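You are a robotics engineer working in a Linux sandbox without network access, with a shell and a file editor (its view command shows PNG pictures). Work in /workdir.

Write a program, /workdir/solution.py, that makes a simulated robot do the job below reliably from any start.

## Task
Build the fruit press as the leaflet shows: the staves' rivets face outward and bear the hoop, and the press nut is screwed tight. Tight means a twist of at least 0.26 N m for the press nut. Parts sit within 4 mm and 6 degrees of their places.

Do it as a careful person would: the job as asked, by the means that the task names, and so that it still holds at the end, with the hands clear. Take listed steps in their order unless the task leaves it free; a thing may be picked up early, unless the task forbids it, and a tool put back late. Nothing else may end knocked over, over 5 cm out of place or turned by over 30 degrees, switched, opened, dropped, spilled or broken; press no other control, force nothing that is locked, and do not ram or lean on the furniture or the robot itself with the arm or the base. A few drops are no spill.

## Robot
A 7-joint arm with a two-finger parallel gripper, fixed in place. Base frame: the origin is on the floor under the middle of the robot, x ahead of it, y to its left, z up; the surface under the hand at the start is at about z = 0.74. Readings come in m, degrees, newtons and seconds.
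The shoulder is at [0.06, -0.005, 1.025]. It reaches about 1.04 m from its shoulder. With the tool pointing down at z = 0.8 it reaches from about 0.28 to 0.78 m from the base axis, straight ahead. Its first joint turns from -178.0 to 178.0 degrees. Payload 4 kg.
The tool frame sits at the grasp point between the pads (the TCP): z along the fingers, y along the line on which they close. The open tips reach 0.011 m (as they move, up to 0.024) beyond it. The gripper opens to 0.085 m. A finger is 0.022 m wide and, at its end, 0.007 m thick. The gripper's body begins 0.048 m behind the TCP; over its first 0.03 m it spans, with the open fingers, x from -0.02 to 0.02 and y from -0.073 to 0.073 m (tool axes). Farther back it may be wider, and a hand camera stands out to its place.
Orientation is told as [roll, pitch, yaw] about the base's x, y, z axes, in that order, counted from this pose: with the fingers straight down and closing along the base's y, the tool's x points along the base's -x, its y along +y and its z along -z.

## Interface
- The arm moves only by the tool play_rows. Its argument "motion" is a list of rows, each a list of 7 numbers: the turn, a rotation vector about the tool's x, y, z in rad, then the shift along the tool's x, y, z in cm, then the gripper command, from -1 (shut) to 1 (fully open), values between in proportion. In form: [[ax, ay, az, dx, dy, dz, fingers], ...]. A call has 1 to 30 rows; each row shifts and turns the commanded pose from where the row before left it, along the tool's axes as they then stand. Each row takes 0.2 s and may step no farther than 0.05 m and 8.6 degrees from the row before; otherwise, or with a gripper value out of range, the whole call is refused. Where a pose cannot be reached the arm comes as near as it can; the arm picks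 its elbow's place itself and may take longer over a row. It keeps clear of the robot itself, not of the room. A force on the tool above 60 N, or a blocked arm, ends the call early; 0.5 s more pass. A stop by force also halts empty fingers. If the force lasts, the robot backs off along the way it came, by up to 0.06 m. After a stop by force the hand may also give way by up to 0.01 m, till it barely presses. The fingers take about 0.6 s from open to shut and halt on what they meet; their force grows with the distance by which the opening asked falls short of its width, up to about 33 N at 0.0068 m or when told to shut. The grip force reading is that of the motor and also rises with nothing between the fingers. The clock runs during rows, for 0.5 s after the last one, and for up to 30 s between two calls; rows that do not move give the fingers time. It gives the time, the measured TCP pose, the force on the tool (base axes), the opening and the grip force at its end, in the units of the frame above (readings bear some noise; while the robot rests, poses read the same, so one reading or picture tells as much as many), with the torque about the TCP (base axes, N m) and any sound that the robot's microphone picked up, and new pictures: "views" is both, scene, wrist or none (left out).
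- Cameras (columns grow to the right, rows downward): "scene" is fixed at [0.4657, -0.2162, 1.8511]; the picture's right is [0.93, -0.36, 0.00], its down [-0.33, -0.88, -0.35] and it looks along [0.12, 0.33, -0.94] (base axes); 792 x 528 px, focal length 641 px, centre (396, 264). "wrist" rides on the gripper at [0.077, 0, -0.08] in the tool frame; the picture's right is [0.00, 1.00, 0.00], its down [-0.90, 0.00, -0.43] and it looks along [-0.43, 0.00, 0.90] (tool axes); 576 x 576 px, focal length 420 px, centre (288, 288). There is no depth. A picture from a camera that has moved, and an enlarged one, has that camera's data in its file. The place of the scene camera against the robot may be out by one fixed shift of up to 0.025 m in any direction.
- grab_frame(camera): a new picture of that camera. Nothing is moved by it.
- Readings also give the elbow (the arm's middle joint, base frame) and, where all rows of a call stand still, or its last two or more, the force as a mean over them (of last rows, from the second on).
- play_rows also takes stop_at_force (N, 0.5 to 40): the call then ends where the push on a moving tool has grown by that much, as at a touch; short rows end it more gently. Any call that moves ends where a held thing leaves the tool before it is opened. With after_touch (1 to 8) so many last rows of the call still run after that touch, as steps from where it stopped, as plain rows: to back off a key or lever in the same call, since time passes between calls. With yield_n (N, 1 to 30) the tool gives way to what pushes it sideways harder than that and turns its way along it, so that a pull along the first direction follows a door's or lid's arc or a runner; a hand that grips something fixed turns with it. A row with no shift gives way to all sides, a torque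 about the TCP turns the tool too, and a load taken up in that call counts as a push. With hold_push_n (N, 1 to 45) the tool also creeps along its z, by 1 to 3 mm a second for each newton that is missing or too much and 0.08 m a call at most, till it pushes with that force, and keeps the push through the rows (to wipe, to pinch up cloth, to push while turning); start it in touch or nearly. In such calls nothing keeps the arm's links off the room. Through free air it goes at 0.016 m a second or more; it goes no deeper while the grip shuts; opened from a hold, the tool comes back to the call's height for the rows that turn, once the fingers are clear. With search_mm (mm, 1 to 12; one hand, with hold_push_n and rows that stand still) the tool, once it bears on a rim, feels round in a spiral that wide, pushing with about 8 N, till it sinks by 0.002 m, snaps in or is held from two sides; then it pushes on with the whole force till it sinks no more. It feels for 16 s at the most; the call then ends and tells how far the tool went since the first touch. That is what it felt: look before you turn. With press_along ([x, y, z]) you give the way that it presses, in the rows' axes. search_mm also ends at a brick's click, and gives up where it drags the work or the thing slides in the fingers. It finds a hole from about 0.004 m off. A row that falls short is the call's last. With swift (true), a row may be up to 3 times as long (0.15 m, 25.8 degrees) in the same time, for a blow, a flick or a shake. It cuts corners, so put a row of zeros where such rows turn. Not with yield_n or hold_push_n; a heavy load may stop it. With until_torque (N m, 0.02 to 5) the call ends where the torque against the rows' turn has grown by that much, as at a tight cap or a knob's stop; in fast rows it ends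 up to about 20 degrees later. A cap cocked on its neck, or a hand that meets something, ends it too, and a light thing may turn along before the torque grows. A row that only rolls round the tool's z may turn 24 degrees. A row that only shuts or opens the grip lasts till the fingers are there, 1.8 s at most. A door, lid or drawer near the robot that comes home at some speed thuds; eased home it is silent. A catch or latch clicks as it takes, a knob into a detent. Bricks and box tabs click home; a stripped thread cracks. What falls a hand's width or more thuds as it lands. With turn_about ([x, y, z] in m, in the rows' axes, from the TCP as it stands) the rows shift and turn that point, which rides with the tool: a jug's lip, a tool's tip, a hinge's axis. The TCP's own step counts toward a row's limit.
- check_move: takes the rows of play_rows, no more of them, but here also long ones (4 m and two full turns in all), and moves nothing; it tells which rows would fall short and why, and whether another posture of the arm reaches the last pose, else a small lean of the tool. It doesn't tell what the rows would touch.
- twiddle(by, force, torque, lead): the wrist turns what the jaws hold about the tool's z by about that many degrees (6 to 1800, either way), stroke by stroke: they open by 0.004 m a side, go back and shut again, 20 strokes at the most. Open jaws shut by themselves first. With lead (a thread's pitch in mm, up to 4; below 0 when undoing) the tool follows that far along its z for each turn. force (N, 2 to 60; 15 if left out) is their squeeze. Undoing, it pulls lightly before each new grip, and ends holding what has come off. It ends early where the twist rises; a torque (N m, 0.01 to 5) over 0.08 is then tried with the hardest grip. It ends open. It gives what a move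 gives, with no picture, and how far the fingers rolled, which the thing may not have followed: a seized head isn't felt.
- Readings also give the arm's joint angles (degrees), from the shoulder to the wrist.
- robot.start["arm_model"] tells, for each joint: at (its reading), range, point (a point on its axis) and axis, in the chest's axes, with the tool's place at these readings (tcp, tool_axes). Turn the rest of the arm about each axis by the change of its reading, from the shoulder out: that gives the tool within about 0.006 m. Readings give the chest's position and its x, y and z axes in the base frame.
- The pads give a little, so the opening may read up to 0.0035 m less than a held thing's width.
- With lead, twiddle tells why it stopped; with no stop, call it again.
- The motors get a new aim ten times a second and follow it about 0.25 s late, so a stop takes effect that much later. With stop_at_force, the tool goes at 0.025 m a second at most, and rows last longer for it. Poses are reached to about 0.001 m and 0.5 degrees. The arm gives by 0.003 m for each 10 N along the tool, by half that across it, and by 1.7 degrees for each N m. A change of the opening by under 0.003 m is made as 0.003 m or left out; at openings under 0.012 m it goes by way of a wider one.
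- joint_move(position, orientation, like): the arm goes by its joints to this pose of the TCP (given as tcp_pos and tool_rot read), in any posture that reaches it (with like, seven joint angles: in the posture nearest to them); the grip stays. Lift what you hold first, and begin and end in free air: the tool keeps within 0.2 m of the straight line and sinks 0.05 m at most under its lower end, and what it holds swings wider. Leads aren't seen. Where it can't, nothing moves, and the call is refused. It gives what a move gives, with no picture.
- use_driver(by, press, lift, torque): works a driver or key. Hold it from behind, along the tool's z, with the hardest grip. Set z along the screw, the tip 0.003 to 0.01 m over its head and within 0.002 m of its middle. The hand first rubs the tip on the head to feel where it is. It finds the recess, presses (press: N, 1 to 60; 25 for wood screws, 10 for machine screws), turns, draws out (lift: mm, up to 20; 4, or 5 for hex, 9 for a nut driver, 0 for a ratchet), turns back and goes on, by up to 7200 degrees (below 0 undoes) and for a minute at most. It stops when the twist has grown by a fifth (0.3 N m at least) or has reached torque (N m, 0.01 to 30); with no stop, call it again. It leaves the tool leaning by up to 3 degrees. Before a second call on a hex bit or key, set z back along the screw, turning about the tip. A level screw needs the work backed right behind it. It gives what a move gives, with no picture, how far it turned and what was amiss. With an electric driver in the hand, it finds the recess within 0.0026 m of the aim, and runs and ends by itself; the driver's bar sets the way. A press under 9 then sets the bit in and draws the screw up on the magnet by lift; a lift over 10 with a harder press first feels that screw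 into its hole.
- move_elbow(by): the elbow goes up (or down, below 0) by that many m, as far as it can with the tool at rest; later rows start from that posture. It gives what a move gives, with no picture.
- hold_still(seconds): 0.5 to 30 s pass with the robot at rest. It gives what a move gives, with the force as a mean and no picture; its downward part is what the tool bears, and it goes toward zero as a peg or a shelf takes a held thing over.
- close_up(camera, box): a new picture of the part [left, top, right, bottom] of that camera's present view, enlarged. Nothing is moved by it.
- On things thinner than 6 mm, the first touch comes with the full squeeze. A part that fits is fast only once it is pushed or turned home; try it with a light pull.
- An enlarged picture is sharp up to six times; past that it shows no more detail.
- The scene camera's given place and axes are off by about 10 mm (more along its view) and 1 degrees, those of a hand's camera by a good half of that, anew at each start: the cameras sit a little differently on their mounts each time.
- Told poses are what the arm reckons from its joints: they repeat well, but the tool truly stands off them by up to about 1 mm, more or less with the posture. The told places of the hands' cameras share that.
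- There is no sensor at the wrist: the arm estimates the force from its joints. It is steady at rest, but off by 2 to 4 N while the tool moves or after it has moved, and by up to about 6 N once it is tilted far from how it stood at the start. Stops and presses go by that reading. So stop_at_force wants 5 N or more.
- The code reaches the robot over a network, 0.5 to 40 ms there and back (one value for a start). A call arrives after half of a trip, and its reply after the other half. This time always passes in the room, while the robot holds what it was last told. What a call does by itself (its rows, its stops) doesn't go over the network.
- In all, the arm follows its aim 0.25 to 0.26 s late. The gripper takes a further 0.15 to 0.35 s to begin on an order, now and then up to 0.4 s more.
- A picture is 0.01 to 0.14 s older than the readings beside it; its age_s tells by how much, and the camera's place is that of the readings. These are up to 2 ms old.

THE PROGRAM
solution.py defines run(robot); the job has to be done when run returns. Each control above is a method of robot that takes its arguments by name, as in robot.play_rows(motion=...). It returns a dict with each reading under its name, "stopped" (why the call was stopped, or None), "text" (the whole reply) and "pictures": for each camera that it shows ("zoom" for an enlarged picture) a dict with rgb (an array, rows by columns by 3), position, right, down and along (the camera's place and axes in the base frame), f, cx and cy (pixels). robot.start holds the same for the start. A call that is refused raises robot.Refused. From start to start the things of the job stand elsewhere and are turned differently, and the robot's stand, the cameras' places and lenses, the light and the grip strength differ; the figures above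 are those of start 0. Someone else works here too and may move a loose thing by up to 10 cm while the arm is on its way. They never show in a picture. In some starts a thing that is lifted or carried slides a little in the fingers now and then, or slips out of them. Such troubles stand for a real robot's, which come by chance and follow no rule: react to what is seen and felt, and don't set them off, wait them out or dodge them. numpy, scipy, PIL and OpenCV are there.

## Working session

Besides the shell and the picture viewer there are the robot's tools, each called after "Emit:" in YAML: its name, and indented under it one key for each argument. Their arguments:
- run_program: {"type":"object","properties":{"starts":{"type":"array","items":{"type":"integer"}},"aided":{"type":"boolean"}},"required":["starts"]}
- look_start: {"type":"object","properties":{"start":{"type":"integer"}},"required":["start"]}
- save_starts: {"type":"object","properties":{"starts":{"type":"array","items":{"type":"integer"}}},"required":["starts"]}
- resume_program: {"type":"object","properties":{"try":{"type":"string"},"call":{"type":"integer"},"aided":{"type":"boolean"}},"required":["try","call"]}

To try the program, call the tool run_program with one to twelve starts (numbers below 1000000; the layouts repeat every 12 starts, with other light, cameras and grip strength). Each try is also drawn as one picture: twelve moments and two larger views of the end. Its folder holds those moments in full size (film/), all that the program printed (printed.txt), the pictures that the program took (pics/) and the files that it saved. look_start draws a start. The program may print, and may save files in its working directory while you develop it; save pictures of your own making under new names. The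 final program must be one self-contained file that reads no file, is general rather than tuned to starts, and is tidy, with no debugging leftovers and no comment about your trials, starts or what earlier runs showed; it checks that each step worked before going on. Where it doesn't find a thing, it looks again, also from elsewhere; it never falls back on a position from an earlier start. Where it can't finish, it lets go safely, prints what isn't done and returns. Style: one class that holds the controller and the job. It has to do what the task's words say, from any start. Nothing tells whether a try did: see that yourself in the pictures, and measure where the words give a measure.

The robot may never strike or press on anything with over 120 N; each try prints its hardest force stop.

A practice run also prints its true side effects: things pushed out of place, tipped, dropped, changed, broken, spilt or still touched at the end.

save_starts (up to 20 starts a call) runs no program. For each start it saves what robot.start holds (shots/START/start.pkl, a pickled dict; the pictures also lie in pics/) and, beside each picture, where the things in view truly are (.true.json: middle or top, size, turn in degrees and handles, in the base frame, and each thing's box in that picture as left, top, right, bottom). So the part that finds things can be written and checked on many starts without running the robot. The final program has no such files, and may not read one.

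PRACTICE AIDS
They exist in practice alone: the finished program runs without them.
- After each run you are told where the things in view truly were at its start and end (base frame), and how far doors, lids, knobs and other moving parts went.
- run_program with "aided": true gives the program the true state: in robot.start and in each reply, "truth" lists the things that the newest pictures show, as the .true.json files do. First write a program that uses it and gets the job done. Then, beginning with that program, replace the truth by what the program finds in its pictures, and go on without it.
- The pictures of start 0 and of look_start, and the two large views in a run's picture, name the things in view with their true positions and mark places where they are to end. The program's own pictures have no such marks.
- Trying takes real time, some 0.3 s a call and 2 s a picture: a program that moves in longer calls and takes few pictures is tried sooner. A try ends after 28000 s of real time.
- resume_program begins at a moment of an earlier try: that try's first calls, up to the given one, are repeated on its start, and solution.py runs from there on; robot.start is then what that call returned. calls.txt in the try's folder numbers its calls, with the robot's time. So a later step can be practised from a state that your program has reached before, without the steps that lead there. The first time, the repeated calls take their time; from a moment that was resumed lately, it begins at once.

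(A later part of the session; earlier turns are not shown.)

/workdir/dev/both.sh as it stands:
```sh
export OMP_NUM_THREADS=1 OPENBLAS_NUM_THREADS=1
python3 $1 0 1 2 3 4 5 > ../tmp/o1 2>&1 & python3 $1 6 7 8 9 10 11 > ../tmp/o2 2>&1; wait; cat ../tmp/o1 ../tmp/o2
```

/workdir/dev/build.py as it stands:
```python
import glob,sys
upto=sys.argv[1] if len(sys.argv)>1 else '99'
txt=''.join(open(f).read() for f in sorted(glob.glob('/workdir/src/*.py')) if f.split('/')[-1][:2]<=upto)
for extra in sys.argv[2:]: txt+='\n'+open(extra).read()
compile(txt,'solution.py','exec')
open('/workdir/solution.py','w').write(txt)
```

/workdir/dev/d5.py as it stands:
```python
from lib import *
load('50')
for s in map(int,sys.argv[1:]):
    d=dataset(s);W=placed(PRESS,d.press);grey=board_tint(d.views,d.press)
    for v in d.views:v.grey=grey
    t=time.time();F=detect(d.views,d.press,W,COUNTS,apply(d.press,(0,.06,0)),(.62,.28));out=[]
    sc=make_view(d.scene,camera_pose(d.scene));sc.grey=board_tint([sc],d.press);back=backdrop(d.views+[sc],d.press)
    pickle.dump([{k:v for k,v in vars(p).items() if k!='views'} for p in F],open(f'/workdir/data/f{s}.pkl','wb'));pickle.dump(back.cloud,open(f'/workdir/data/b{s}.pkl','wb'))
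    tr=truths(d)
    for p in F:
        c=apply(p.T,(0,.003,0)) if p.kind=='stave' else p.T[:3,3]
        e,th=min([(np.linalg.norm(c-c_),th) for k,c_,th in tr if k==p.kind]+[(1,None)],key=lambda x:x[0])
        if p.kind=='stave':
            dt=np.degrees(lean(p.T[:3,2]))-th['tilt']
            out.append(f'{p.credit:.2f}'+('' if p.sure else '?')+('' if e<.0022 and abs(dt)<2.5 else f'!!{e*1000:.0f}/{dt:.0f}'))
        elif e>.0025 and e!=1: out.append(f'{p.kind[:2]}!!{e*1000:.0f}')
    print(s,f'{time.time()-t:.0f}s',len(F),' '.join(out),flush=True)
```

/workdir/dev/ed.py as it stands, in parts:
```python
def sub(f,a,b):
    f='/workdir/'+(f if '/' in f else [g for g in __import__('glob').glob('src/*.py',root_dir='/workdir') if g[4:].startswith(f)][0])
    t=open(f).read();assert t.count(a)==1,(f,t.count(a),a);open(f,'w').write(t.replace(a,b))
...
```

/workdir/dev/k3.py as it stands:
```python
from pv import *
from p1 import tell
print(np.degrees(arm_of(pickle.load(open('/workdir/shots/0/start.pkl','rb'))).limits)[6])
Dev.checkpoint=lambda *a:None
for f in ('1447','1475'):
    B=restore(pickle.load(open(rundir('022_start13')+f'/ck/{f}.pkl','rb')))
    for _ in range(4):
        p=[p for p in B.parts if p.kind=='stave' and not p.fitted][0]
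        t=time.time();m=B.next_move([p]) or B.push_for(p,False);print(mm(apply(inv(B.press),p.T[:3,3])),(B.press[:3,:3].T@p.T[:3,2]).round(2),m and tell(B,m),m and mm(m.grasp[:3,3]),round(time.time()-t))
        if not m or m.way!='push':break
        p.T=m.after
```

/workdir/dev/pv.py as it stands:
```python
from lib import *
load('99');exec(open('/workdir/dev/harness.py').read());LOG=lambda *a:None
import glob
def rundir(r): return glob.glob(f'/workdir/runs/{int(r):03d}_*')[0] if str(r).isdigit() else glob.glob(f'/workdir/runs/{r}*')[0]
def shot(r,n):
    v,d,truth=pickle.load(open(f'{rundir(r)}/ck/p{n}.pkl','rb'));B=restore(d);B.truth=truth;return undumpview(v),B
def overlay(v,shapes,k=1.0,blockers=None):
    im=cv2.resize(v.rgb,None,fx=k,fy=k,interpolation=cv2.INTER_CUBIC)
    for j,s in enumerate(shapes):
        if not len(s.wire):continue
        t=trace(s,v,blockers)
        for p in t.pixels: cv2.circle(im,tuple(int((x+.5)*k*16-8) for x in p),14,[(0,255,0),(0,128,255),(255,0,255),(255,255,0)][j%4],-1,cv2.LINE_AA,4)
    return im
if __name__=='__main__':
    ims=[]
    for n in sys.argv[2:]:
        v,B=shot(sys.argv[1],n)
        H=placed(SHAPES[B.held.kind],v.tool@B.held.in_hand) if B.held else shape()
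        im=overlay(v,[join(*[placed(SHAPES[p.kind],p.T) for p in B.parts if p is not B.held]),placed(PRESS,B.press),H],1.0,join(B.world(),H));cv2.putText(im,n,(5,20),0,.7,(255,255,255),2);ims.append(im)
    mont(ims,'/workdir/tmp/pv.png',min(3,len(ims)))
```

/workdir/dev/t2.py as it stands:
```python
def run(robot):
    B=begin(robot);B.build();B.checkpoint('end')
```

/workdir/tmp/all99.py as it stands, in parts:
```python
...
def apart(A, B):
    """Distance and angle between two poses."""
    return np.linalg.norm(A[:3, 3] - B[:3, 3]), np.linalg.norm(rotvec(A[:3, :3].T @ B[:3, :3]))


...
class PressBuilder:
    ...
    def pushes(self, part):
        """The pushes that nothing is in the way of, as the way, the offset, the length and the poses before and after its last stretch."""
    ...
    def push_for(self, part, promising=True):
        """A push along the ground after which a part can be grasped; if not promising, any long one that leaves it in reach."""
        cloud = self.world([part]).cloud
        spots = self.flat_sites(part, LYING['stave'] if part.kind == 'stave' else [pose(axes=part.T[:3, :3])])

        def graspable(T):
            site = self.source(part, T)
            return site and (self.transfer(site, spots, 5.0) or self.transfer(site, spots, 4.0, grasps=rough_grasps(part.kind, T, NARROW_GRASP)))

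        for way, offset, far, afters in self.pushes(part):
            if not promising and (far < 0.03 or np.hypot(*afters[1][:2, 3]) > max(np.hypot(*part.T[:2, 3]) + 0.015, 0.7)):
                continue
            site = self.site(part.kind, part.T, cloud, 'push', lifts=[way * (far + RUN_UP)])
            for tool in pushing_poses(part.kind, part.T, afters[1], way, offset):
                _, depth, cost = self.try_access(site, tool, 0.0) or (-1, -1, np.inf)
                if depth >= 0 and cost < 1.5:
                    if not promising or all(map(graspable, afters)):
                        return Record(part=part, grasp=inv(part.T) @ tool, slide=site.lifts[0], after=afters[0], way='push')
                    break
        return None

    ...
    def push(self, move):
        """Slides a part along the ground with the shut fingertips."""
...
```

```bash
cd /workdir; cat src/36_parts.py
```

```text
def board_tint(views, press):
    """The log colour of the bare grey board."""
    spots = apply(press, [(x, y, BOARD) for x in steps(0.42, 0.02) for y in steps(0.14, 0.02) if np.hypot(x, y) > 0.13])
    seen = [(view, project(view, spots)[0]) for view in views]
    return np.median(np.concatenate([sample(view.light, pixels[in_sight(view, pixels)]) for view, pixels in seen]), 0)


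def in_sight(view, pixels, margin=2):
    return within(view, pixels, margin) & (sample(hand_mask(view), pixels) > 0)


def showing(views, point, most=12):
    """The views that have the point in sight, the sharpest first."""
    scales = []
    for view in views:
        pixel, depth = project(view, point[None])
        scales.append((view.f / depth * in_sight(view, pixel, 10))[0])
    return [views[k] for k in np.argsort(scales)[::-1][:most] if scales[k] > 0]


def finish_mask(view, finish):
    """Where a view shows this finish."""
    if finish not in view.maps:
        red, green, blue = np.moveaxis(cv2.GaussianBlur(view.light, (0, 0), 0.8) - view.grey, 2, 0)
        warm, yellow = red - green, green - blue
        if finish == 'dotted':
            grey = view.light.mean(2)
            size = int(view.f * 0.017) // 2 * 2 + 1
            strokes = [np.ones((1, size)), np.ones((size, 1)), np.eye(size - 2), np.eye(size - 2)[::-1]]
            pit = np.min([cv2.morphologyEx(grey, cv2.MORPH_BLACKHAT, k.astype(np.uint8)) for k in strokes], 0)
            dots = (pit > 0.1) & (pit >= cv2.dilate(pit, np.ones((3, 3), np.uint8))) & (warm < 0.36)
            mask = cv2.boxFilter(dots.astype(np.float32), -1, (3 * size, 3 * size), normalize=False) > 2.5
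        else:
            mask = {'pale wood': (warm > 0.12) & (warm < 0.45) & (yellow > 0.17) & (green > -1.15),
                    'brown wood': (warm > 0.24) & (warm < 0.56) & (yellow > 0.14) & (green < -0.1),
                    'wood': (warm > 0.1) & (yellow > 0.1), 'red': warm > 0.44,
                    'iron': (np.abs(warm) < 0.17) & (np.abs(yellow) < 0.17) & (green < -0.3),
                    'brass': (warm > 0.06) & (warm < 0.36) & (yellow > 0.22)}[finish]
        view.maps[finish] = mask.astype(np.uint8)
    return view.maps[finish]


def likeness(finish, views, points, blockers=None, trust=0.0):
    """For each row of points, the share of their sightings that show this finish."""
    total, count = np.full(len(points), float(trust)), np.full(len(points), 1e-3 + trust)
    for view in views:
        rows = np.flatnonzero(within(view, project(view, points.mean(1))[0], -60))
        pixels = project(view, points[rows])[0]
        seen = in_sight(view, pixels)
        if blockers is not None:
            seen[seen] = ~hidden(points[rows][seen], view.eye[:3, 3], blockers)
        total[rows] += (sample(finish_mask(view, finish), pixels) * seen).sum(1)
        count[rows] += seen.sum(1)
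    return total / count


def segments(view, press):
    """The straight edges of a view that lie over the table: the rays to their ends and the normals of their planes."""
    if 'segments' not in view.maps:
        found = cv2.createLineSegmentDetector(cv2.LSD_REFINE_STD, 0.8, 0.6, 1.0).detect(np.ascontiguousarray(view.rgb[..., 0]))[0]
        ends = np.zeros((0, 2, 2)) if found is None else found.reshape(-1, 2, 2).astype(float)
        middles, along = ends.mean(1), ends[:, 1] - ends[:, 0]
        spots = on_level(view, middles, press[2, 3] + BOARD)
        length = np.linalg.norm(along, axis=1) * project(view, spots)[1] / view.f
        local = apply(inv(press), spots)
        keep = (length > 0.013) & (sample(hand_mask(view), middles) > 0) & (np.abs(local[:, :2] - (0, 0.07)) < (0.75, 0.36)).all(1)
        across = unit(along[:, ::-1] * (1, -1)) * 2.5
        sides = sample(view.light, np.stack([middles + across, middles - across]))
        keep &= (sides[..., 0] - sides[..., 2]).max(0) > 0.35
        ends = rays(view, ends[keep])
        view.maps['segments'] = ends, unit(np.cross(ends[:, 0], ends[:, 1]))
    return view.maps['segments']


def crossings(a, b, press):
    """The lines in space, as pairs of ends, that an edge of the view a and one of the view b may both show."""
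    (ends_a, planes_a), (ends_b, planes_b) = segments(a, press), segments(b, press)
    from_a, from_b = a.eye[:3, 3], b.eye[:3, 3]
    depths = (planes_b @ (from_b - from_a)) / (ends_a @ planes_b.T + 1e-12)
    heights = from_a[2] + depths * ends_a[..., 2:] - press[2, 3]
    fine = ((heights > TABLE - 12 * MM) & (heights < 0.1)).all(1) & (np.abs(planes_a @ planes_b.T) < 0.96)
    i, j = np.nonzero(fine)
    line = from_a + depths[i, :, j][..., None] * ends_a[i]
    other = from_b + ends_b[j] * ((planes_a[i] @ (from_a - from_b))[:, None] / (dot(ends_b[j], planes_a[i, None]) + 1e-12))[..., None]
    length, way = np.linalg.norm(line[:, 1] - line[:, 0], axis=1), unit(line[:, 1] - line[:, 0])
    low, high = np.sort(dot(other - line[:, :1], way[:, None]), 1).T
    shared, whole = np.minimum(high, length) - np.maximum(low, 0), np.maximum(high, length) - np.minimum(low, 0)
    keep = (shared > 0.014) & (shared > 0.55 * whole) & (whole < 0.12)
    span = np.c_[np.minimum(low, 0), np.maximum(high, length)]
    return (line[:, :1] + span[..., None] * way[:, None])[keep]


def mean_support(views, points, tangents, tolerance, facing=None):
    """Edge support over all views for each row of points; facing(eye) tells which of them can be seen from there."""
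    total, count = np.zeros(len(points)), np.full(len(points), 0.8 * points.shape[1])
    for view in views:
        rows = np.flatnonzero(within(view, project(view, points.mean(1))[0], -30))
        if len(rows):
            value, seen = support(view, points[rows], tangents[rows], tolerance)
            weight = seen if facing is None else seen * facing(view.eye[:3, 3], rows)
            total[rows] += (value * weight).sum(1)
            count[rows] += weight.sum(1)
    return total / count


def lines_in_space(views, press, known, most):
    """The best supported straight edges that are not those of the known shapes."""
    lines = np.concatenate([np.zeros((0, 2, 3))] + [crossings(a, b, press) for a, b in itertools.combinations(views, 2)])
    if not len(lines):
        return []
    way, length = unit(lines[:, 1] - lines[:, 0]), np.linalg.norm(lines[:, 1] - lines[:, 0], axis=1)
    points = lines[:, :1] + (lines[:, 1:] - lines[:, :1]) * np.linspace(0.08, 0.92, 5)[:, None]
    apart_from_known = cKDTree(known.cloud).query(points, distance_upper_bound=4.5 * MM)[0]
    keep = np.isinf(apart_from_known).mean(1) > 0.3
    lines, way, length, points = lines[keep], way[keep], length[keep], points[keep]
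    worth = mean_support(views, points, np.broadcast_to(way[:, None], points.shape), 0.8 * MM)
    worth = worth * (worth > 0.17) * np.sqrt(length)
    chosen = []
    while len(chosen) < most and len(worth) and worth.max() > 0:
        k = np.argmax(worth)
        chosen.append(lines[k])
        offset = lines - lines[k].mean(0)
        along = offset @ way[k]
        beside = np.linalg.norm(offset - along[..., None] * way[k], axis=2).max(1)
        worth[(beside < 4 * MM) & (np.abs(along.mean(1)) < 0.5 * length[k] + 0.25 * length)] = 0
    return chosen


def box_support(views, centres, axes, half, tolerance):
    """Edge support of many boxes of one size; the rows of axes are each box's own axes."""
    spots, ways, faces = [], [], []
    for k, i, j in itertools.product(range(3), (-1, 1), (-1, 1)):
        n1, n2 = i * np.eye(3)[(k + 1) % 3], j * np.eye(3)[(k + 2) % 3]
        count = int(np.clip(round(half[k] / 0.011), 1, 4))
        for along in (np.arange(count) + 0.5) / count * 2 - 1:
            spots.append((n1 + n2) * (half - 0.4 * MM) + np.eye(3)[k] * half * along)
            ways.append(np.eye(3)[k])
            faces.append((n1, n2))
    spots, faces = np.array(spots), np.array(faces)

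    def facing(eye, rows):
        look = unit((axes[rows] @ (eye - centres[rows])[..., None])[..., 0])
        return np.maximum(look @ faces[:, 0].T, look @ faces[:, 1].T) > 0.15

    return mean_support(views, centres[:, None] + spots @ axes, np.array(ways) @ axes, tolerance, facing)


def boxes_on(line, half, edges, press):
    """Centres and axes of the boxes above the ground that have the line as part of an edge along one of the given axes."""
    way, length = unit(line[1] - line[0]), np.linalg.norm(line[1] - line[0])
    level = unit(np.cross(way, Z if abs(way[2]) < 0.9 else X))
    centres, axes = [np.zeros((0, 3))], [np.zeros((0, 3, 3))]
    for k in edges:
        spare = 2 * half[k] - length
        if -8 * MM < spare < 1.45 * half[k]:
            slides = np.linspace(-spare / 2, spare / 2, 1 if spare < 5 * MM else 2 if spare < 12 * MM else 4)
            roll, hand, slide = (g.reshape(-1, 1) for g in np.meshgrid(np.arange(24) * np.pi / 12, (-1, 1), slides))
            first = level * np.cos(roll) + np.cross(way, level) * np.sin(roll)
            second = np.cross(way, first)
            centres.append(line.mean(0) + way * slide + first * half[(k + 1) % 3] + hand * second * half[(k + 2) % 3])
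            axes.append(np.roll(np.stack([np.broadcast_to(way, first.shape), first, second], 1), k, 1))
    centres, axes = np.concatenate(centres), np.concatenate(axes)
    tips = centres[:, None] + (np.array(list(itertools.product((-1, 1), repeat=3))) * half) @ axes
    lowest = np.where(apply(inv(press), tips)[..., 1] > TABLE_FRONT, tips[..., 2] - press[2, 3] - TABLE, 0).min(1)
    keep = (lowest > -5 * MM) & (lowest < 0.085) & (centres[:, 2] > ground(press, centres))
    return centres[keep], axes[keep]


def peaks(places, scores, radius, most):
    """Indices of the best scores, no two of them from places nearer than the radius, and not too many from one spot."""
    scores, chosen = scores.copy(), []
    while len(chosen) < most and len(scores) and scores.max() > 0:
        chosen.append(np.argmax(scores))
        away = np.linalg.norm(places - places[chosen[-1]], axis=1)
        scores *= (away >= radius) * np.where(away < 0.035, 0.88, 1.0)
    return chosen


def box_guesses(kind, lines, views, press, most):
    """Likely poses of staves or blocks along the lines."""
    half = SHAPES[kind].boxes[0, 12:] + 0.7 * MM
    options = [boxes_on(line, half, (2,) if kind == 'stave' else (0, 1, 2), press) for line in lines]
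    centres, axes = (np.concatenate(column) for column in zip((np.zeros((0, 3)), np.zeros((0, 3, 3))), *options))
    alike = likeness(FINISHES[kind], views, centres[:, None] + CORES[kind] @ axes)
    centres, axes, alike = centres[alike > 0.4], axes[alike > 0.4], alike[alike > 0.4]
    scores = box_support(views, centres, axes, half, 1.0 * MM) * alike
    return [pose(centres[k], axes[k].T) for k in peaks(centres, scores * (scores > 0.1), 5 * MM, most)]


def climb(s, T, views, blockers, tilt, reach):
    """Improves the pose of a shape by trying many small changes, ever finer."""
    chance = np.random.default_rng(0)
    for share in (1.0, 0.7, 0.45, 0.3, 0.2):
        twists = chance.uniform(-1, 1, (300, 6)) * share * np.array([tilt, tilt, tilt, reach, reach, 1.5 * reach])
        twists[0], twists[1:60, :3] = 0, 0
        T, _ = best_of(s, T, views, twists, max(1.0 * MM, 0.45 * share * reach), blockers)
    return T


def round_guesses(kind, cells, views, press, blockers, most):
    """Likely poses of a round part that stands or lies on one of the cells."""
    s = SHAPES[kind]
    body = shape(wire=s.wire[:len(s.wire) - len(MARKS.get(kind, shape()).wire)], rods=s.rods[:1], drums=s.drums[:2])
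    cells = np.c_[cells[:, :2], ground(press, cells)]
    cells = cells[likeness(FINISHES[kind], views, cells[:, None] + CORES[kind][:4] * (1, 1, 0) + 0.012 * Z) > 0.28]
    lying = np.arange(12) * np.pi / 12 if kind == 'drain tube' else []
    options = []
    for R, extra in itertools.product([np.eye(4)] + [turn(Z, a) @ turn(Y, np.pi / 2) for a in lying], (0, 0.008, 0.017)):
        here = placed(body, R)
        points, tangents, _ = outline(here, 9.0 * Z)
        keep = np.flatnonzero(~hidden(points, 9.0 * Z, here))
        keep = keep[np.linspace(0, len(keep) - 1, 20).astype(int)]
        centres = cells + (extra - apply(R, s.cloud)[:, 2].min()) * Z
        scores = mean_support(views, centres[:, None] + points[keep], np.broadcast_to(tangents[keep], (len(cells), 20, 3)), 2 * MM)
        best = np.argsort(-scores)[:300]
        scores = scores[best] * likeness(FINISHES[kind], views, centres[best, None] + apply(R, CORES[kind]))
        options += [(scores[k], shift(*centres[best[k]]) @ R) for k in peaks(centres[best], scores, 0.02, most)]
    guesses = []
    for k in peaks(np.array([T[:3, 3] for _, T in options]), np.array([score for score, _ in options]), 0.012, most):
        T = options[k][1]
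        near = showing(views, T[:3, 3], 9)
        if kind != 'press nut':
            T = climb(body, T, near, blockers, min(0.45, 0.013 / np.linalg.norm(body.wire[:, :3], axis=1).max()), 0.006)
        if kind in MARKS:
            spins = np.c_[np.outer(rad(np.arange(0, 180, 2.5)), T[:3, 2]), np.zeros((72, 3))]
            T, _ = best_of(MARKS[kind], T, near, spins, (2.5 if kind == 'press nut' else 1.2) * MM)
        if kind == 'press nut':
            T = climb(MARKS[kind], T, near, blockers, 0.2, 0.008) @ shift(z=NUT_BAR)
            rolls = [T @ turn(X, a) @ shift(z=-NUT_BAR) for a in np.arange(24) * np.pi / 12]
            guesses += sorted(rolls, key=lambda T: -rate(body, T, near, twist_grid(), 1.5 * MM)[0])[:3]
        else:
            guesses.append(T)
    return guesses


def body_of(kind):
    """A part as far as it can be fitted without knowing which end of it is which."""
    return SLAT if kind == 'stave' else SHAPES[kind]


def edge_credit(kind, T, views, blockers, trust=0.0):
    """How well the edges in the views bear out a part at this pose, from 0 to 1; trust is the credit if none is in sight.

    Either end of a stave counts for much."""
    here = placed(only(body_of(kind), 'wire', 'rods', 'balls', 'boxes', 'drums'), T)
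    pulls = [edge_pulls(here, view, 0.8 * MM, blockers) for view in views]
    points, _, misses, clear = (np.concatenate(column) for column in zip(*pulls))
    values = np.minimum(clear / 0.45, 1) * np.exp(-0.5 * (misses / (0.7 * MM)) ** 2)
    total = (values.sum() + 12 * trust) / (len(values) + 12)
    if kind == 'stave':
        along = (points - T[:3, 3]) @ T[:3, 2]
        ends = [(values[end].sum() + 5 * total) / (end.sum() + 6) for end in (along > 0.0535, along < -0.0535)]
        total = 0.5 * total + 0.3 * min(ends) + 0.2 * max(ends)
    return total


def credit(kind, T, views, blockers):
    """The same, if the colour is right too."""
    return edge_credit(kind, T, views, blockers) * min(1.0, likeness(FINISHES[kind], views, apply(T, CORES[kind])[None], blockers)[0] / 0.8)


def neighbours_of(T, views, blockers):
    """Other poses of a stave that share edges with this one: slid along its length, or across by one side."""
    ends = shape(wire=SLAT.wire[np.abs(SLAT.wire[:, 5]) < 0.5], boxes=SLAT.boxes)
    slid, _ = best_of(ends, T, views, np.c_[np.zeros((61, 3)), np.outer(steps(0.045, 0.0015), T[:3, 2])], 0.8 * MM, blockers)
    rolls = [slid @ shift(x) @ turn(Z, a) @ shift(-x) for x in (-0.015, 0.015) for a in rad([-14, 14])]
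    return [slid, slid @ shift(y=0.007), slid @ shift(y=-0.007)] + rolls


def gap_between(kind, T, solids):
    """From a part to the nearest of the solids; below zero where they overlap."""
    points = apply(T, body_of(kind).cloud)
    far = np.linalg.norm(solids.boxes[:, :3] - T[:3, 3], axis=1) - np.linalg.norm(solids.boxes[:, 12:], axis=1)
    near = shape(boxes=solids.boxes[far < 0.11], drums=solids.drums)
    return distances(points, near).min()


# The ways round that a stave may be, for all that its outline tells.
FLIPS = [np.eye(4), turn(Z, np.pi), turn(X, np.pi), turn(Y, np.pi)]


def rivet_places(T, beyond=MM, along=0.0):
    return np.array([apply(T @ flip, RIVET + beyond * Y + along * Z) for flip in FLIPS])


def read_rivet(stave, views, known):
    """Adds up what the views show for and against each way round of a stave, and turns its pose the likeliest way.

    A rivet is a dark grey spot between light flanks."""
    spots = np.array([rivet_places(stave.T, MM, along * MM) for along in (0, 9, -9, 13, -13)])
    solids, signs = join(only(known, 'boxes', 'drums'), placed(only(SLAT, 'boxes'), stave.T)), stave.signs.copy()
    for view in views:
        pixels, depth = project(view, spots)
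        colours = sample(view.light, pixels) - view.grey
        (red, green, _), flanks = colours[0].T, np.maximum(colours[1:3], colours[3:]).min(0)
        dark = np.minimum((-0.5 - green) / 0.25, (0.2 - red + green) / 0.1)
        distinct = np.clip(np.minimum((flanks[:, 1] - green - 0.25) / 0.35, (flanks[:, 0] + 0.4) / 0.15), 0, 1)
        seen = in_sight(view, pixels[0]) & ~hidden(spots[0], view.eye[:3, 3], solids, -1.5 * MM)
        signs += seen * np.clip(0.3 / depth[0], 1, 1.5) * np.clip(dark, -1.5, distinct)
    gaps = distances(rivet_places(stave.T, 3 * MM), known)
    best = np.argmax(signs + 0.4 * (np.abs(gaps) < 1.5 * MM) - np.clip(-gaps / MM - 1.5, 0, 1.2) + [0.1, 0, 0, 0])
    stave.T, stave.signs = stave.T @ FLIPS[best], np.clip(signs[np.arange(4) ^ best], -5, 5)
    stave.sure = signs[best] > max(2.5 + stave.signs[1:].max(), -0.5)


def candidate(kind, T, views, known, reaches=(2.5, 1.5, 1.0, 0.8)):
    """A part fitted to the views from the pose T."""
    near = showing(views, T[:3, 3]) or views
    T, _ = fit(body_of(kind), T, near, reaches, known)
    return Record(kind=kind, T=T, views=near, credit=credit(kind, T, near, known), signs=np.zeros(4), sure=kind != 'stave',
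                  fitted=False, inspected=False, moves=0, setbacks=0, searches=0)


def guided(kind, T):
    """Whether a part at this pose in the press's frame is in a rack's slot or on the spindle or pegs."""
    guides = np.array({'stave': RACK_SLOTS, 'block': [(0, 32), (0, -32)], 'hoop': np.zeros((0, 2))}.get(kind, [(0, 0)])) * MM
    foot = T[:2, 3] - T[:2, 2] * np.sign(T[2, 2]) * 0.047 * (kind == 'stave')
    return abs(T[2, 2]) > 0.98 and np.linalg.norm(guides - foot, axis=1).min(initial=1) < 6 * MM


def detect(views, press, known, wanted, centre, reach, hints=()):
    """The parts that the views show within reach (along, across the board) of the centre, at most so many of each kind.

    known: the shapes that are not looked for; hints: parts as they were last known, which may have moved only a little."""
    middle = apply(inv(press), centre)
    cells = apply(press, [(middle[0] + x, middle[1] + y, 0) for x in steps(reach[0], 0.004) for y in steps(reach[1], 0.004)])
    lines = lines_in_space(views, press, known, 260) if wanted.get('stave') or wanted.get('block') else []
    options, found = [], []
    for hint in hints:
        near = showing(views, hint.T[:3, 3], 8)
        starts = [hint.T] + [climb(body_of(hint.kind), shift(z=z) @ hint.T, near, known, 0.2, 0.008) for z in (-0.012, 0, 0.012)]
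        options += [candidate(hint.kind, T, views, known) for T in starts]
    for kind, count in wanted.items():
        if count and kind in ('stave', 'block'):
            guesses = box_guesses(kind, lines, views, press, 24 + 10 * count)
        else:
            guesses = round_guesses(kind, cells, views, press, known, 5) if count else []
        options += [candidate(kind, T, views, known) for T in guesses]

    def worth(o):
        place, gap = apply(inv(press), o.T[:3, 3]), gap_between(o.kind, o.T, known)
        if (np.abs(place - middle)[:2] > reach).any() or place[1] < TABLE_FRONT or len(o.views) < 2:
            return 0
        if gap < -2.8 * MM and not guided(o.kind, inv(press) @ o.T):
            return 0
        return o.credit * (wanted[o.kind] > sum(p.kind == o.kind for p in found)) * np.interp(gap, (3 * MM, 12 * MM), (1, 0.65))

    while options:
        values = [worth(o) for o in options]
        best = options[int(np.argmax(values))]
        options = [o for o, value in zip(options, values) if value and o is not best]
        for _ in range(2 if best.kind == 'stave' else 0):
            best = max([best] + [candidate('stave', T, views, known) for T in neighbours_of(best.T, best.views, known)], key=worth)
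        if worth(best) < 0.38:
            break
        found.append(best)
        known = join(known, placed(body_of(best.kind), best.T))
        for o in options:
            if apart(o.T, best.T)[0] < 0.13 and worth(o):
                o.credit = credit(o.kind, o.T, o.views, known)
    for part in found:
        if part.kind == 'stave':
            read_rivet(part, part.views, known)
    return found


def backdrop(views, press):
    """Walls round whatever large thing stands on the table behind the board, such as the leaflet."""
    spots = apply(press, np.stack(np.meshgrid(steps(0.8, 0.01), 0.33 + steps(0.15, 0.01), [TABLE], indexing='ij'), -1)[:, :, 0])
    bare = likeness('pale wood', views, spots.reshape(-1, 1, 3)).reshape(spots.shape[:2]) > 0.4
    taken = cv2.morphologyEx((~bare).astype(np.uint8), cv2.MORPH_CLOSE, np.ones((3, 3), np.uint8))
    taken = cv2.morphologyEx(taken, cv2.MORPH_OPEN, np.ones((11, 9), np.uint8), borderType=cv2.BORDER_CONSTANT, borderValue=0)
    taken = cv2.dilate(taken, np.ones((3, 3), np.uint8))
    walls = spots[taken > cv2.erode(taken, np.ones((3, 3), np.uint8), borderType=cv2.BORDER_CONSTANT, borderValue=0)]
    return shape(cloud=np.concatenate([walls + z * Z for z in np.arange(0.005, 0.31, 0.015)] + [spots[::2, ::2][taken[::2, ::2] > 0] + 0.3 * Z]))
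```

```bash
cd /workdir/dev; cat ed.py; cat > e2.py <<'EOF'
from ed import *
sub('55','''        """A push along the ground after which a part can be grasped; if not promising, any long one that leaves it in reach."""''',
'''        """A push along the ground after which a part can be grasped; if not promising, any that changes how it lies."""''')
sub('55','''        for way, offset, far, afters in self.pushes(part):
            if not promising and (far < 0.03 or np.hypot(*afters[1][:2, 3]) > max(np.hypot(*part.T[:2, 3]) + 0.015, 0.7)):
                continue
''','''        options = self.pushes(part)
        if not promising:
            chance, farthest = np.random.default_rng(part.moves), max(np.hypot(*part.T[:2, 3]) + 0.02, 0.7)
            options = [push for push in options if push[2] > 0.015 and np.hypot(*push[3][1][:2, 3]) < farthest]
            options.sort(key=lambda push: chance.uniform(0, 0.2) - apart(part.T, push[3][0])[1])
        for way, offset, far, afters in options:
''')
EOF
python3 e2.py; time python3 k3.py 2>&1 | tail
```

```text
def sub(f,a,b):
    f='/workdir/'+(f if '/' in f else [g for g in __import__('glob').glob('src/*.py',root_dir='/workdir') if g[4:].startswith(f)][0])
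    t=open(f).read();assert t.count(a)==1,(f,t.count(a),a);open(f,'w').write(t.replace(a,b))
def cut(f,a,b,new):
    f='/workdir/'+(f if '/' in f else [g for g in __import__('glob').glob('src/*.py',root_dir='/workdir') if g[4:].startswith(f)][0])
    t=open(f).read();assert t.count(a)==1,(f,t.count(a),a);i=t.index(a);j=t.index(b,i+1) if b else len(t);open(f,'w').write(t[:i]+new+t[j:])
[-175.  175.]
[-80.8, 177.0, -57.3] [1.   0.02 0.01] push [-1. 36. -0.] l20 [41.9, -17.8, -43.6] 34
[-78.7, 192.3, -57.3] [ 0.96 -0.29  0.01] stave>flat ROUGH c5.7 w38 g7 l20/20 [10.7, -16.7, -22.9] 3
[-81.0, 179.5, -60.7] [1.   0.   0.08] push [-0. 22. -0.] l20 [28.1, -28.5, 38.2] 4
[-81.7, 187.9, -60.7] [0.98 0.17 0.08] stave>flat c5.0 w30 g7 l35/34 [-0.0, -25.9, 29.1] 3
real	0m44.823s
user	0m44.897s
sys	0m0.102s
```

```bash
cd /workdir/dev; (time sh both.sh d5.py) 2>&1 | tail -20
```

```text
0 49s 18 th!!4 0.63 0.62?!!2/18 0.61? 0.64? dr!!3 0.60? 0.59? wa!!3 0.58?!!3/0 0.56? 0.55? ho!!3 0.52?!!2/16
1 50s 18 0.74? 0.73? 0.73 0.71? 0.70 0.72? 0.67? 0.66? 0.62? 0.56?
2 45s 18 0.74? 0.71? 0.71? 0.71? 0.69 0.64? 0.63?!!1/20 0.60 0.62? 0.58?
3 45s 18 0.70 0.67? 0.65? 0.63? 0.63 0.63? 0.62? 0.62? 0.56?!!2/26 0.56?
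4 45s 18 0.78 0.79? 0.77? 0.76?!!1/42 0.76? 0.75 0.68? 0.64 0.61? 0.67
5 44s 18 0.80? 0.76? 0.76? 0.74? 0.73 0.71 0.68? 0.73 0.65? 0.52
6 44s 18 0.72? 0.71? 0.70? 0.67? 0.66? 0.64? 0.62? 0.56? 0.56 0.52?
7 47s 18 0.76 0.75 0.75 0.74?!!1/34 0.73 0.72 0.71? 0.68? 0.67? 0.62?
8 44s 18 0.75 0.73? 0.68 0.69 0.64? 0.61 0.60? 0.59? 0.69? 0.49
9 45s 18 0.80 0.74? 0.79?!!0/24 0.75?!!0/6 0.71? 0.70? 0.70? 0.70?!!6/0 0.67? 0.63?
10 44s 18 0.72 0.69 0.68? 0.67 0.66? 0.65? 0.63? 0.63? 0.62 0.60?
11 41s 18 0.73? 0.71? 0.66 0.64 0.63? 0.63? 0.60? 0.55? 0.52? 0.63

real	4m38.873s
user	8m52.326s
sys	0m5.302s
```

```bash
cd /workdir/dev; (time sh both.sh p1.py) 2>&1 | cut -c1-900 | tail -20
```

```text
0 33 84s #13 stave>flat c5.5 w30 g4 l25/26S 6s | #10 stave>flat ROUGH c3.3 w46 g7 l20/20 13s
1 31 88s #12 stave>rack c4.2 w30 g7 l40/45 3s | #17 push [-1. 36. -0.] l20 36s | #17 stave>flat ROUGH c5.8 w46 g4 l20/20 3s
2 31 55s #15 stave>rack c4.4 w30 g7 l17/60S 2s | #6 stave>rack c4.0 w9 g7 l30/60 1s
3 30 50s 
4 30 61s #15 push [-22.  -0.  -0.] l0 6s | #15 stave>flat ROUGH c3.7 w46 g7 l0/0 4s
5 30 91s #7 stave>flat c1.6 w30 g7 l10/11 13s | #15 stave>flat c4.5 w30 g7 l50/41 10s | #11 stave>flat c5.9 w7 g7 l39/0 5s | #17 stave>flat ROUGH c6.3 w70 g7 l35/35 18s
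6 35 111s #10 stave>flat c4.5 w30 g4 l35/34 4s | #5 push [-84.   3.   0.] l0 19s | #9 block>flat ROUGH c3.1 w54 g7 l20/20 10s
7 26 43s #10 stave>flat c4.5 w30 g4 l45/45S 3s
8 29 63s #14 stave>flat ROUGH c3.6 w32 g7 l20/20 5s | #17 push [ -4. -21.  -0.] l20 11s | #17 stave>flat c5.1 w7 g7 l0/0S 3s
9 32 63s #15 stave>flat ROUGH c2.9 w36 g7 l0/0 5s | #16 stave>flat ROUGH c4.1 w44 g7 l35/35 4s
10 28 45s #14 stave>flat ROUGH c3.6 w36 g4 l20/20 4s
11 31 68s #13 push [ -4. -13.   0.] l40 5s | #13 stave>flat c4.5 w30 g7 l42/45S 2s

real	7m9.254s
user	12m40.362s
sys	0m1.042s
```

```bash
cd /workdir; rm -rf runs/021*/ck runs/022_start{12,18,23}/ck; cp -r src tmp/src_bak4; python3 dev/build.py 99 dev/harness.py dev/t2.py; free -m; cat dev/sum.sh dev/st.py dev/seg.sh
```

```text
               total        used        free      shared  buff/cache   available
Mem:            3987         375        3275          13         570        3612
Swap:              0           0           0
grep -E 'REVIEW|MOVE|TROUBLE|SEARCH|INSPECT|REFUGE|NOMOVE|stock|end|Traceback' /workdir/runs/$1/log.txt | cut -c1-${2:-170} | uniq -c | sed 's/^ *1 //' 
import re,sys,glob,numpy as np
for run in sys.argv[1:]:
  for f in sorted(glob.glob(f'/workdir/runs/{run}*/log.txt')):
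    mv='';ends=[];probes=[];k=0
    print('==',f.split('/')[-2])
    for l in open(f):
        if l.startswith('MOVE') or l.startswith('REFUGE'): mv=' '.join(l.split()[1:7]);k=0
        m=re.match(r'\s+p(\d+) hold credit (\S+) (\[.*?\]) (\[.*?\])',l)
        if m:
            c=float(m[2]);r=eval(m[3]);t=eval(m[4])
            if c<.68 or abs(r[1])>2.2 or max(map(abs,t))>2.2: print('  ',m[1],mv,'|',c,r,t)
        if 'sight' in l: k+=1
        m=re.match(r'\s+bring -3.0 -> (\[.*?\]) (\[.*?\])',l)
        if m: ends.append(eval(m[2])[2]);probes.append(k)
    print('  ends',sorted(ends));print('  probes',probes)
# seg.sh RUN FROM TO : log between two call numbers
awk -v a=$2 -v b=$3 '{ if (match($0,/^ *[#p]([0-9]+)/)) {s=substr($0,RSTART,RLENGTH); gsub(/[^0-9]/,"",s); n=s+0} if ($1=="CHECKPOINT") n=$2; if (n>=a && n<=b) print }' /workdir/runs/$1/log.txt | cut -c1-${4:-150}
```

Emit:
run_program:
  starts: [24,25,28,30,34,35]
  aided: true

```text
start 24: the program ran to its end; ended at 1717 s after 1171 calls; force stops 0; side effects: none; picture: runs/023_start24/film.png
truly, at the start (base frame, m): press stave middle [0.38, 0.145, 0.755], turned 70.0 degrees; press stave middle [0.533, 0.336, 0.769], turned 134.0 degrees; press stave middle [0.453, 0.526, 0.752], turned 63.0 degrees; press stave middle [0.256, 0.338, 0.763], turned 43.0 degrees; press stave middle [0.635, 0.329, 0.757], turned -139.0 degrees; press stave middle [0.472, 0.445, 0.772], turned 147.0 degrees; press stave middle [0.307, 0.501, 0.795], turned -160.0 degrees; press stave middle [0.26, 0.408, 0.756], turned 89.0 degrees; press stave middle [0.287, 0.238, 0.752], turned -101.0 degrees; press stave middle [0.465, 0.469, 0.757], turned 51.0 degrees; pressing block middle [0.351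, 0.363, 0.769], turned -37.0 degrees; pressing block middle [0.4, 0.216, 0.769], turned -45.0 degrees; drain tube middle [0.612, 0.409, 0.782], turned 68.0 degrees; press hoop middle [0.815, 0.045, 0.76], turned -45.0 degrees; pressing plate middle [0.659, -0.058, 0.767], turned -59.0 degrees; thrust disc middle [0.868, -0.286, 0.746], turned -64.0 degrees
truly, at the end (base frame, m): press stave middle [0.623, 0.098, 0.842], turned 27.0 degrees; press stave middle [0.658, 0.166, 0.842], turned 99.0 degrees; press stave middle [0.548, 0.11, 0.842], turned -45.0 degrees; press stave middle [0.565, 0.213, 0.842], turned -153.0 degrees; press stave middle [0.651, 0.126, 0.842], turned 63.0 degrees; press stave middle [0.53, 0.145, 0.842], turned -81.0 degrees; press stave middle [0.536, 0.184, 0.842], turned -117.0 degrees; press stave middle [0.639, 0.201, 0.842], turned 135.0 degrees; press stave middle [0.584, 0.092, 0.842], turned -9.0 degrees; press stave middle [0.464, 0.469, 0.757], turned 51.0 degrees; pressing block middle [0.212, 0.509, 0.758], turned -150.0 degrees; pressing block middle [0.4, 0.216, 0.769], turned -45.0 degrees; drain tube middle [0.594, 0.155, 0.829], turned 53.0 degrees; press hoop middle [0.815, 0.045, 0.76], turned -45.0 degrees; pressing plate middle [0.659, -0.058, 0.767], turned -59.0 degrees; thrust disc middle [0.868, -0.286, 0.746], turned -64.0 degrees
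Setback: the fingers did not close on the stave as they should
Setback: the stave is not where it was
Not done: stave not in place, hoop not in place, plate not in place, block not in place, thrust disc not in place, washer not in place, press nut not in place, press nut not tight

start 25: the program ran to its end; ended at 2379 s after 1582 calls; force stops 0; side effects: none; picture: runs/023_start25/film.png
truly, at the start (base frame, m): press stave middle [0.423, 0.339, 0.757], turned -120.0 degrees; press stave middle [0.541, 0.492, 0.757], turned 42.0 degrees; press stave middle [0.491, 0.392, 0.757], turned -143.0 degrees; press stave middle [0.337, 0.311, 0.757], turned 169.0 degrees; press stave middle [0.66, 0.408, 0.748], turned 46.0 degrees; press stave middle [0.324, 0.585, 0.795], turned 13.0 degrees; press stave middle [0.465, 0.58, 0.757], turned -153.0 degrees; press stave middle [0.397, 0.633, 0.752], turned 131.0 degrees; press stave middle [0.481, 0.46, 0.774], turned -86.0 degrees; press stave middle [0.401, 0.251, 0.757], turned 142.0 degrees; pressing block middle [0.203, 0.482, 0.764], turned 165.0 degrees; pressing block middle [0.285, 0.322, 0.769], turned -130.0 degrees; drain tube middle [0.245, 0.389, 0.793], turned -60.0 degrees; press hoop middle [0.837, 0.139, 0.76], turned 117.0 degrees; pressing plate middle [0.684, -0.047, 0.767], turned -9.0 degrees; thrust disc middle [0.759, -0.148, 0.757], turned 151.0 degrees
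truly, at the end (base frame, m): press stave middle [0.624, 0.169, 0.842], turned 27.0 degrees; press stave middle [0.605, 0.291, 0.842], turned 171.0 degrees; press stave middle [0.584, 0.163, 0.842], turned -9.0 degrees; press stave middle [0.548, 0.181, 0.842], turned -45.0 degrees; press stave middle [0.64, 0.272, 0.842], turned 135.0 degrees; press stave middle [0.537, 0.256, 0.842], turned -117.0 degrees; press stave middle [0.53, 0.217, 0.842], turned -81.0 degrees; press stave middle [0.652, 0.197, 0.842], turned 63.0 degrees; press stave middle [0.565, 0.284, 0.842], turned -153.0 degrees; press stave middle [0.658, 0.236, 0.842], turned 99.0 degrees; pressing block middle [0.616, 0.248, 0.902], turned 135.0 degrees; pressing block middle [0.571, 0.203, 0.902], turned -45.0 degrees; drain tube middle [0.594, 0.227, 0.829], turned 57.0 degrees; press hoop middle [0.594, 0.228, 0.88], turned -45.0 degrees; pressing plate middle [0.594, 0.226, 0.888], turned -45.0 degrees; thrust disc middle [0.594, 0.227, 0.926], turned -149.0 degrees
Setback: the stave is not where it was
Setback: the fingers did not close on the stave as they should
Setback: the stave is not where it was
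Not done: press nut not in place

start 28: the program ran to its end; ended at 2006 s after 1327 calls; force stops 0; side effects: none; picture: runs/023_start28/film.png
truly, at the start (base frame, m): press stave middle [0.616, 0.302, 0.757], turned 1.0 degrees; press stave middle [0.581, 0.12, 0.773], turned 106.0 degrees; press stave middle [0.509, 0.099, 0.762], turned 173.0 degrees; press stave middle [0.509, 0.226, 0.757], turned -112.0 degrees; press stave middle [0.71, 0.391, 0.795], turned 10.0 degrees; press stave middle [0.417, 0.331, 0.752], turned -46.0 degrees; press stave middle [0.428, 0.128, 0.752], turned -101.0 degrees; press stave middle [0.658, 0.345, 0.784], turned -98.0 degrees; press stave middle [0.395, 0.183, 0.795], turned -130.0 degrees; press stave middle [0.438, 0.238, 0.757], turned 167.0 degrees; pressing block middle [0.72, 0.343, 0.769], turned -2.0 degrees; pressing block middle [0.393, -0.106, 0.758], turned -85.0 degrees; drain tube middle [0.604, 0.403, 0.782], turned 159.0 degrees; press hoop middle [0.707, -0.276, 0.76], turned -89.0 degrees; pressing plate middle [0.5, -0.25, 0.767], turned -90.0 degrees; thrust disc middle [0.508, -0.571, 0.746], turned 146.0 degrees
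truly, at the end (base frame, m): press stave middle [0.633, -0.098, 0.842], turned 54.0 degrees; press stave middle [0.528, -0.098, 0.842], turned -54.0 degrees; press stave middle [0.633, -0.022, 0.842], turned 126.0 degrees; press stave middle [0.645, -0.06, 0.842], turned 90.0 degrees; press stave middle [0.528, -0.022, 0.842], turned -126.0 degrees; press stave middle [0.56, -0.122, 0.842], turned -18.0 degrees; press stave middle [0.516, -0.06, 0.842], turned -90.0 degrees; press stave middle [0.56, 0.001, 0.842], turned -162.0 degrees; press stave middle [0.601, 0.002, 0.842], turned 161.0 degrees; press stave middle [0.601, -0.122, 0.842], turned 18.0 degrees; pressing block middle [0.549, -0.06, 0.902], turned -90.0 degrees; pressing block middle [0.613, -0.059, 0.902], turned -89.0 degrees; press hoop middle [0.581, -0.06, 0.88], turned 90.0 degrees; pressing plate middle [0.581, -0.06, 0.888], turned -89.0 degrees; thrust disc middle [0.581, -0.06, 0.926], turned -141.0 degrees; brass washer middle [0.581, -0.059, 0.933], turned 123.0 degrees
Setback: the fingers did not close on the stave as they should
The press is built and its nut is tight.

start 30: the program ran to its end; ended at 2056 s after 1397 calls; force stops 0; side effects: none; picture: runs/023_start30/film.png
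truly, at the start (base frame, m): press stave middle [0.813, -0.107, 0.746], turned 139.0 degrees; press stave middle [0.626, -0.185, 0.757], turned -47.0 degrees; press stave middle [0.359, -0.143, 0.752], turned 48.0 degrees; press stave middle [0.527, -0.294, 0.757], turned -61.0 degrees; press stave middle [0.443, -0.503, 0.756], turned -123.0 degrees; press stave middle [0.528, -0.07, 0.757], turned -2.0 degrees; press stave middle [0.485, -0.173, 0.757], turned -85.0 degrees; press stave middle [0.672, 0.08, 0.747], turned -31.0 degrees; press stave middle [0.607, -0.401, 0.795], turned 60.0 degrees; press stave middle [0.42, -0.242, 0.766], turned 7.0 degrees; pressing block middle [0.713, -0.318, 0.751], turned 18.0 degrees; pressing block middle [0.437, -0.114, 0.769], turned 85.0 degrees; drain tube middle [0.722, -0.052, 0.753], turned 131.0 degrees; press hoop middle [0.257, -0.603, 0.76], turned -135.0 degrees; pressing plate middle [-0.036, -0.645, 0.762], turned 44.0 degrees; thrust disc middle [0.035, -0.469, 0.754], turned 165.0 degrees
truly, at the end (base frame, m): press stave middle [0.414, -0.428, 0.842], turned 45.0 degrees; press stave middle [0.425, -0.353, 0.842], turned 117.0 degrees; press stave middle [0.398, -0.325, 0.842], turned 153.0 degrees; press stave middle [0.358, -0.318, 0.842], turned -172.0 degrees; press stave middle [0.338, -0.44, 0.842], turned -27.0 degrees; press stave middle [0.432, -0.393, 0.842], turned 81.0 degrees; press stave middle [0.31, -0.411, 0.842], turned -63.0 degrees; press stave middle [0.304, -0.372, 0.842], turned -99.0 degrees; press stave middle [0.378, -0.446, 0.842], turned 9.0 degrees; press stave middle [0.322, -0.337, 0.842], turned -135.0 degrees; pressing block middle [0.345, -0.36, 0.902], turned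 45.0 degrees; pressing block middle [0.39, -0.406, 0.902], turned 45.0 degrees; press hoop middle [0.368, -0.383, 0.88], turned 45.0 degrees; pressing plate middle [0.368, -0.383, 0.888], turned -136.0 degrees; thrust disc middle [0.368, -0.383, 0.926], turned -20.0 degrees; brass washer middle [0.367, -0.383, 0.933], turned 87.0 degrees
Setback: the stave does not go in
Setback: the stave does not go in
Setback: the stave does not go in
Setback: the stave does not go in
Setback: the stave does not go in
Setback: the stave does not go in
Setback: the stave does not go in
Setback: the stave does not go in
Setback: the stave does not go in
Setback: the stave does not go in
Setback: the stave does not go in
Setback: the stave does not go in
Setback: the stave has slipped out of the fingers
Setback: the plate has slipped out of the fingers
The press is built and its nut is tight.

start 34: the program ran to its end; ended at 1901 s after 1259 calls; force stops 0; side effects: none; picture: runs/023_start34/film.png
truly, at the start (base frame, m): press stave middle [0.672, 0.039, 0.757], turned -11.0 degrees; press stave middle [0.727, 0.098, 0.768], turned 62.0 degrees; press stave middle [0.455, 0.051, 0.795], turned 118.0 degrees; press stave middle [0.538, 0.116, 0.757], turned 75.0 degrees; press stave middle [0.59, 0.028, 0.757], turned 54.0 degrees; press stave middle [0.495, 0.051, 0.757], turned 12.0 degrees; press stave middle [0.703, 0.362, 0.795], turned -111.0 degrees; press stave middle [0.542, 0.345, 0.795], turned -54.0 degrees; press stave middle [0.776, 0.123, 0.757], turned -175.0 degrees; press stave middle [0.82, 0.097, 0.795], turned -105.0 degrees; pressing block middle [0.498, 0.195, 0.769], turned -137.0 degrees; pressing block middle [0.662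, 0.336, 0.765], turned 100.0 degrees; drain tube middle [0.588, 0.278, 0.793], turned -60.0 degrees; press hoop middle [0.696, -0.38, 0.76], turned 89.0 degrees; pressing plate middle [0.55, -0.3, 0.767], turned -90.0 degrees; thrust disc middle [0.456, -0.442, 0.755], turned 135.0 degrees
truly, at the end (base frame, m): press stave middle [0.65, -0.049, 0.842], turned 162.0 degrees; press stave middle [0.65, -0.172, 0.842], turned 18.0 degrees; press stave middle [0.682, -0.072, 0.842], turned 126.0 degrees; press stave middle [0.683, -0.148, 0.842], turned 54.0 degrees; press stave middle [0.578, -0.072, 0.842], turned -126.0 degrees; press stave middle [0.578, -0.148, 0.842], turned -54.0 degrees; press stave middle [0.61, -0.172, 0.842], turned -18.0 degrees; press stave middle [0.566, -0.11, 0.842], turned -90.0 degrees; press stave middle [0.695, -0.11, 0.842], turned 90.0 degrees; press stave middle [0.61, -0.049, 0.842], turned -162.0 degrees; pressing block middle [0.599, -0.11, 0.902], turned -90.0 degrees; pressing block middle [0.662, -0.111, 0.902], turned 89.0 degrees; press hoop middle [0.63, -0.11, 0.88], turned 90.0 degrees; pressing plate middle [0.631, -0.11, 0.888], turned -90.0 degrees; thrust disc middle [0.631, -0.111, 0.926], turned -95.0 degrees; brass washer middle [0.631, -0.111, 0.933], turned -110.0 degrees
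Setback: the stave has slipped out of the fingers
Setback: the stave has slipped out of the fingers
Setback: the fingers did not close on the plate as they should
The press is built and its nut is tight.

start 35: the program ran to its end; ended at 1874 s after 1206 calls; force stops 0; side effects: none; picture: runs/023_start35/film.png
truly, at the start (base frame, m): press stave middle [0.315, 0.441, 0.763], turned -60.0 degrees; press stave middle [0.388, 0.622, 0.795], turned 25.0 degrees; press stave middle [0.148, 0.524, 0.757], turned 59.0 degrees; press stave middle [0.286, 0.711, 0.751], turned 115.0 degrees; press stave middle [0.562, 0.459, 0.795], turned 116.0 degrees; press stave middle [0.385, 0.558, 0.757], turned -161.0 degrees; press stave middle [0.324, 0.695, 0.795], turned 55.0 degrees; press stave middle [0.174, 0.369, 0.757], turned 48.0 degrees; press stave middle [0.461, 0.532, 0.751], turned -177.0 degrees; press stave middle [0.119, 0.734, 0.795], turned -26.0 degrees; pressing block middle [0.043, 0.436, 0.751], turned 115.0 degrees; pressing block middle [-0.008, 0.581, 0.769], turned -113.0 degrees; drain tube middle [0.345, 0.615, 0.793], turned -106.0 degrees; press hoop middle [0.603, 0.257, 0.76], turned -45.0 degrees; pressing plate middle [0.429, 0.165, 0.767], turned -126.0 degrees; thrust disc middle [0.474, 0.061, 0.757], turned 44.0 degrees
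truly, at the end (base frame, m): press stave middle [0.355, 0.448, 0.758], turned -68.0 degrees; press stave middle [0.353, 0.425, 0.842], turned -152.0 degrees; press stave middle [0.428, 0.413, 0.842], turned 135.0 degrees; press stave middle [0.324, 0.397, 0.842], turned -117.0 degrees; press stave middle [0.439, 0.338, 0.842], turned 62.0 degrees; press stave middle [0.336, 0.322, 0.842], turned -45.0 degrees; press stave middle [0.318, 0.358, 0.842], turned -81.0 degrees; press stave middle [0.411, 0.31, 0.842], turned 27.0 degrees; press stave middle [0.446, 0.377, 0.842], turned 99.0 degrees; press stave middle [0.372, 0.304, 0.842], turned -10.0 degrees; pressing block middle [0.043, 0.436, 0.751], turned 115.0 degrees; pressing block middle [-0.008, 0.581, 0.769], turned -113.0 degrees; drain tube middle [0.382, 0.367, 0.829], turned -1.0 degrees; press hoop middle [0.603, 0.257, 0.76], turned -45.0 degrees; pressing plate middle [0.429, 0.165, 0.767], turned -126.0 degrees; thrust disc middle [0.474, 0.061, 0.757], turned 44.0 degrees
Not done: stave not in place, hoop not in place, plate not in place, block not in place, thrust disc not in place, washer not in place, press nut not in place, press nut not tight
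```

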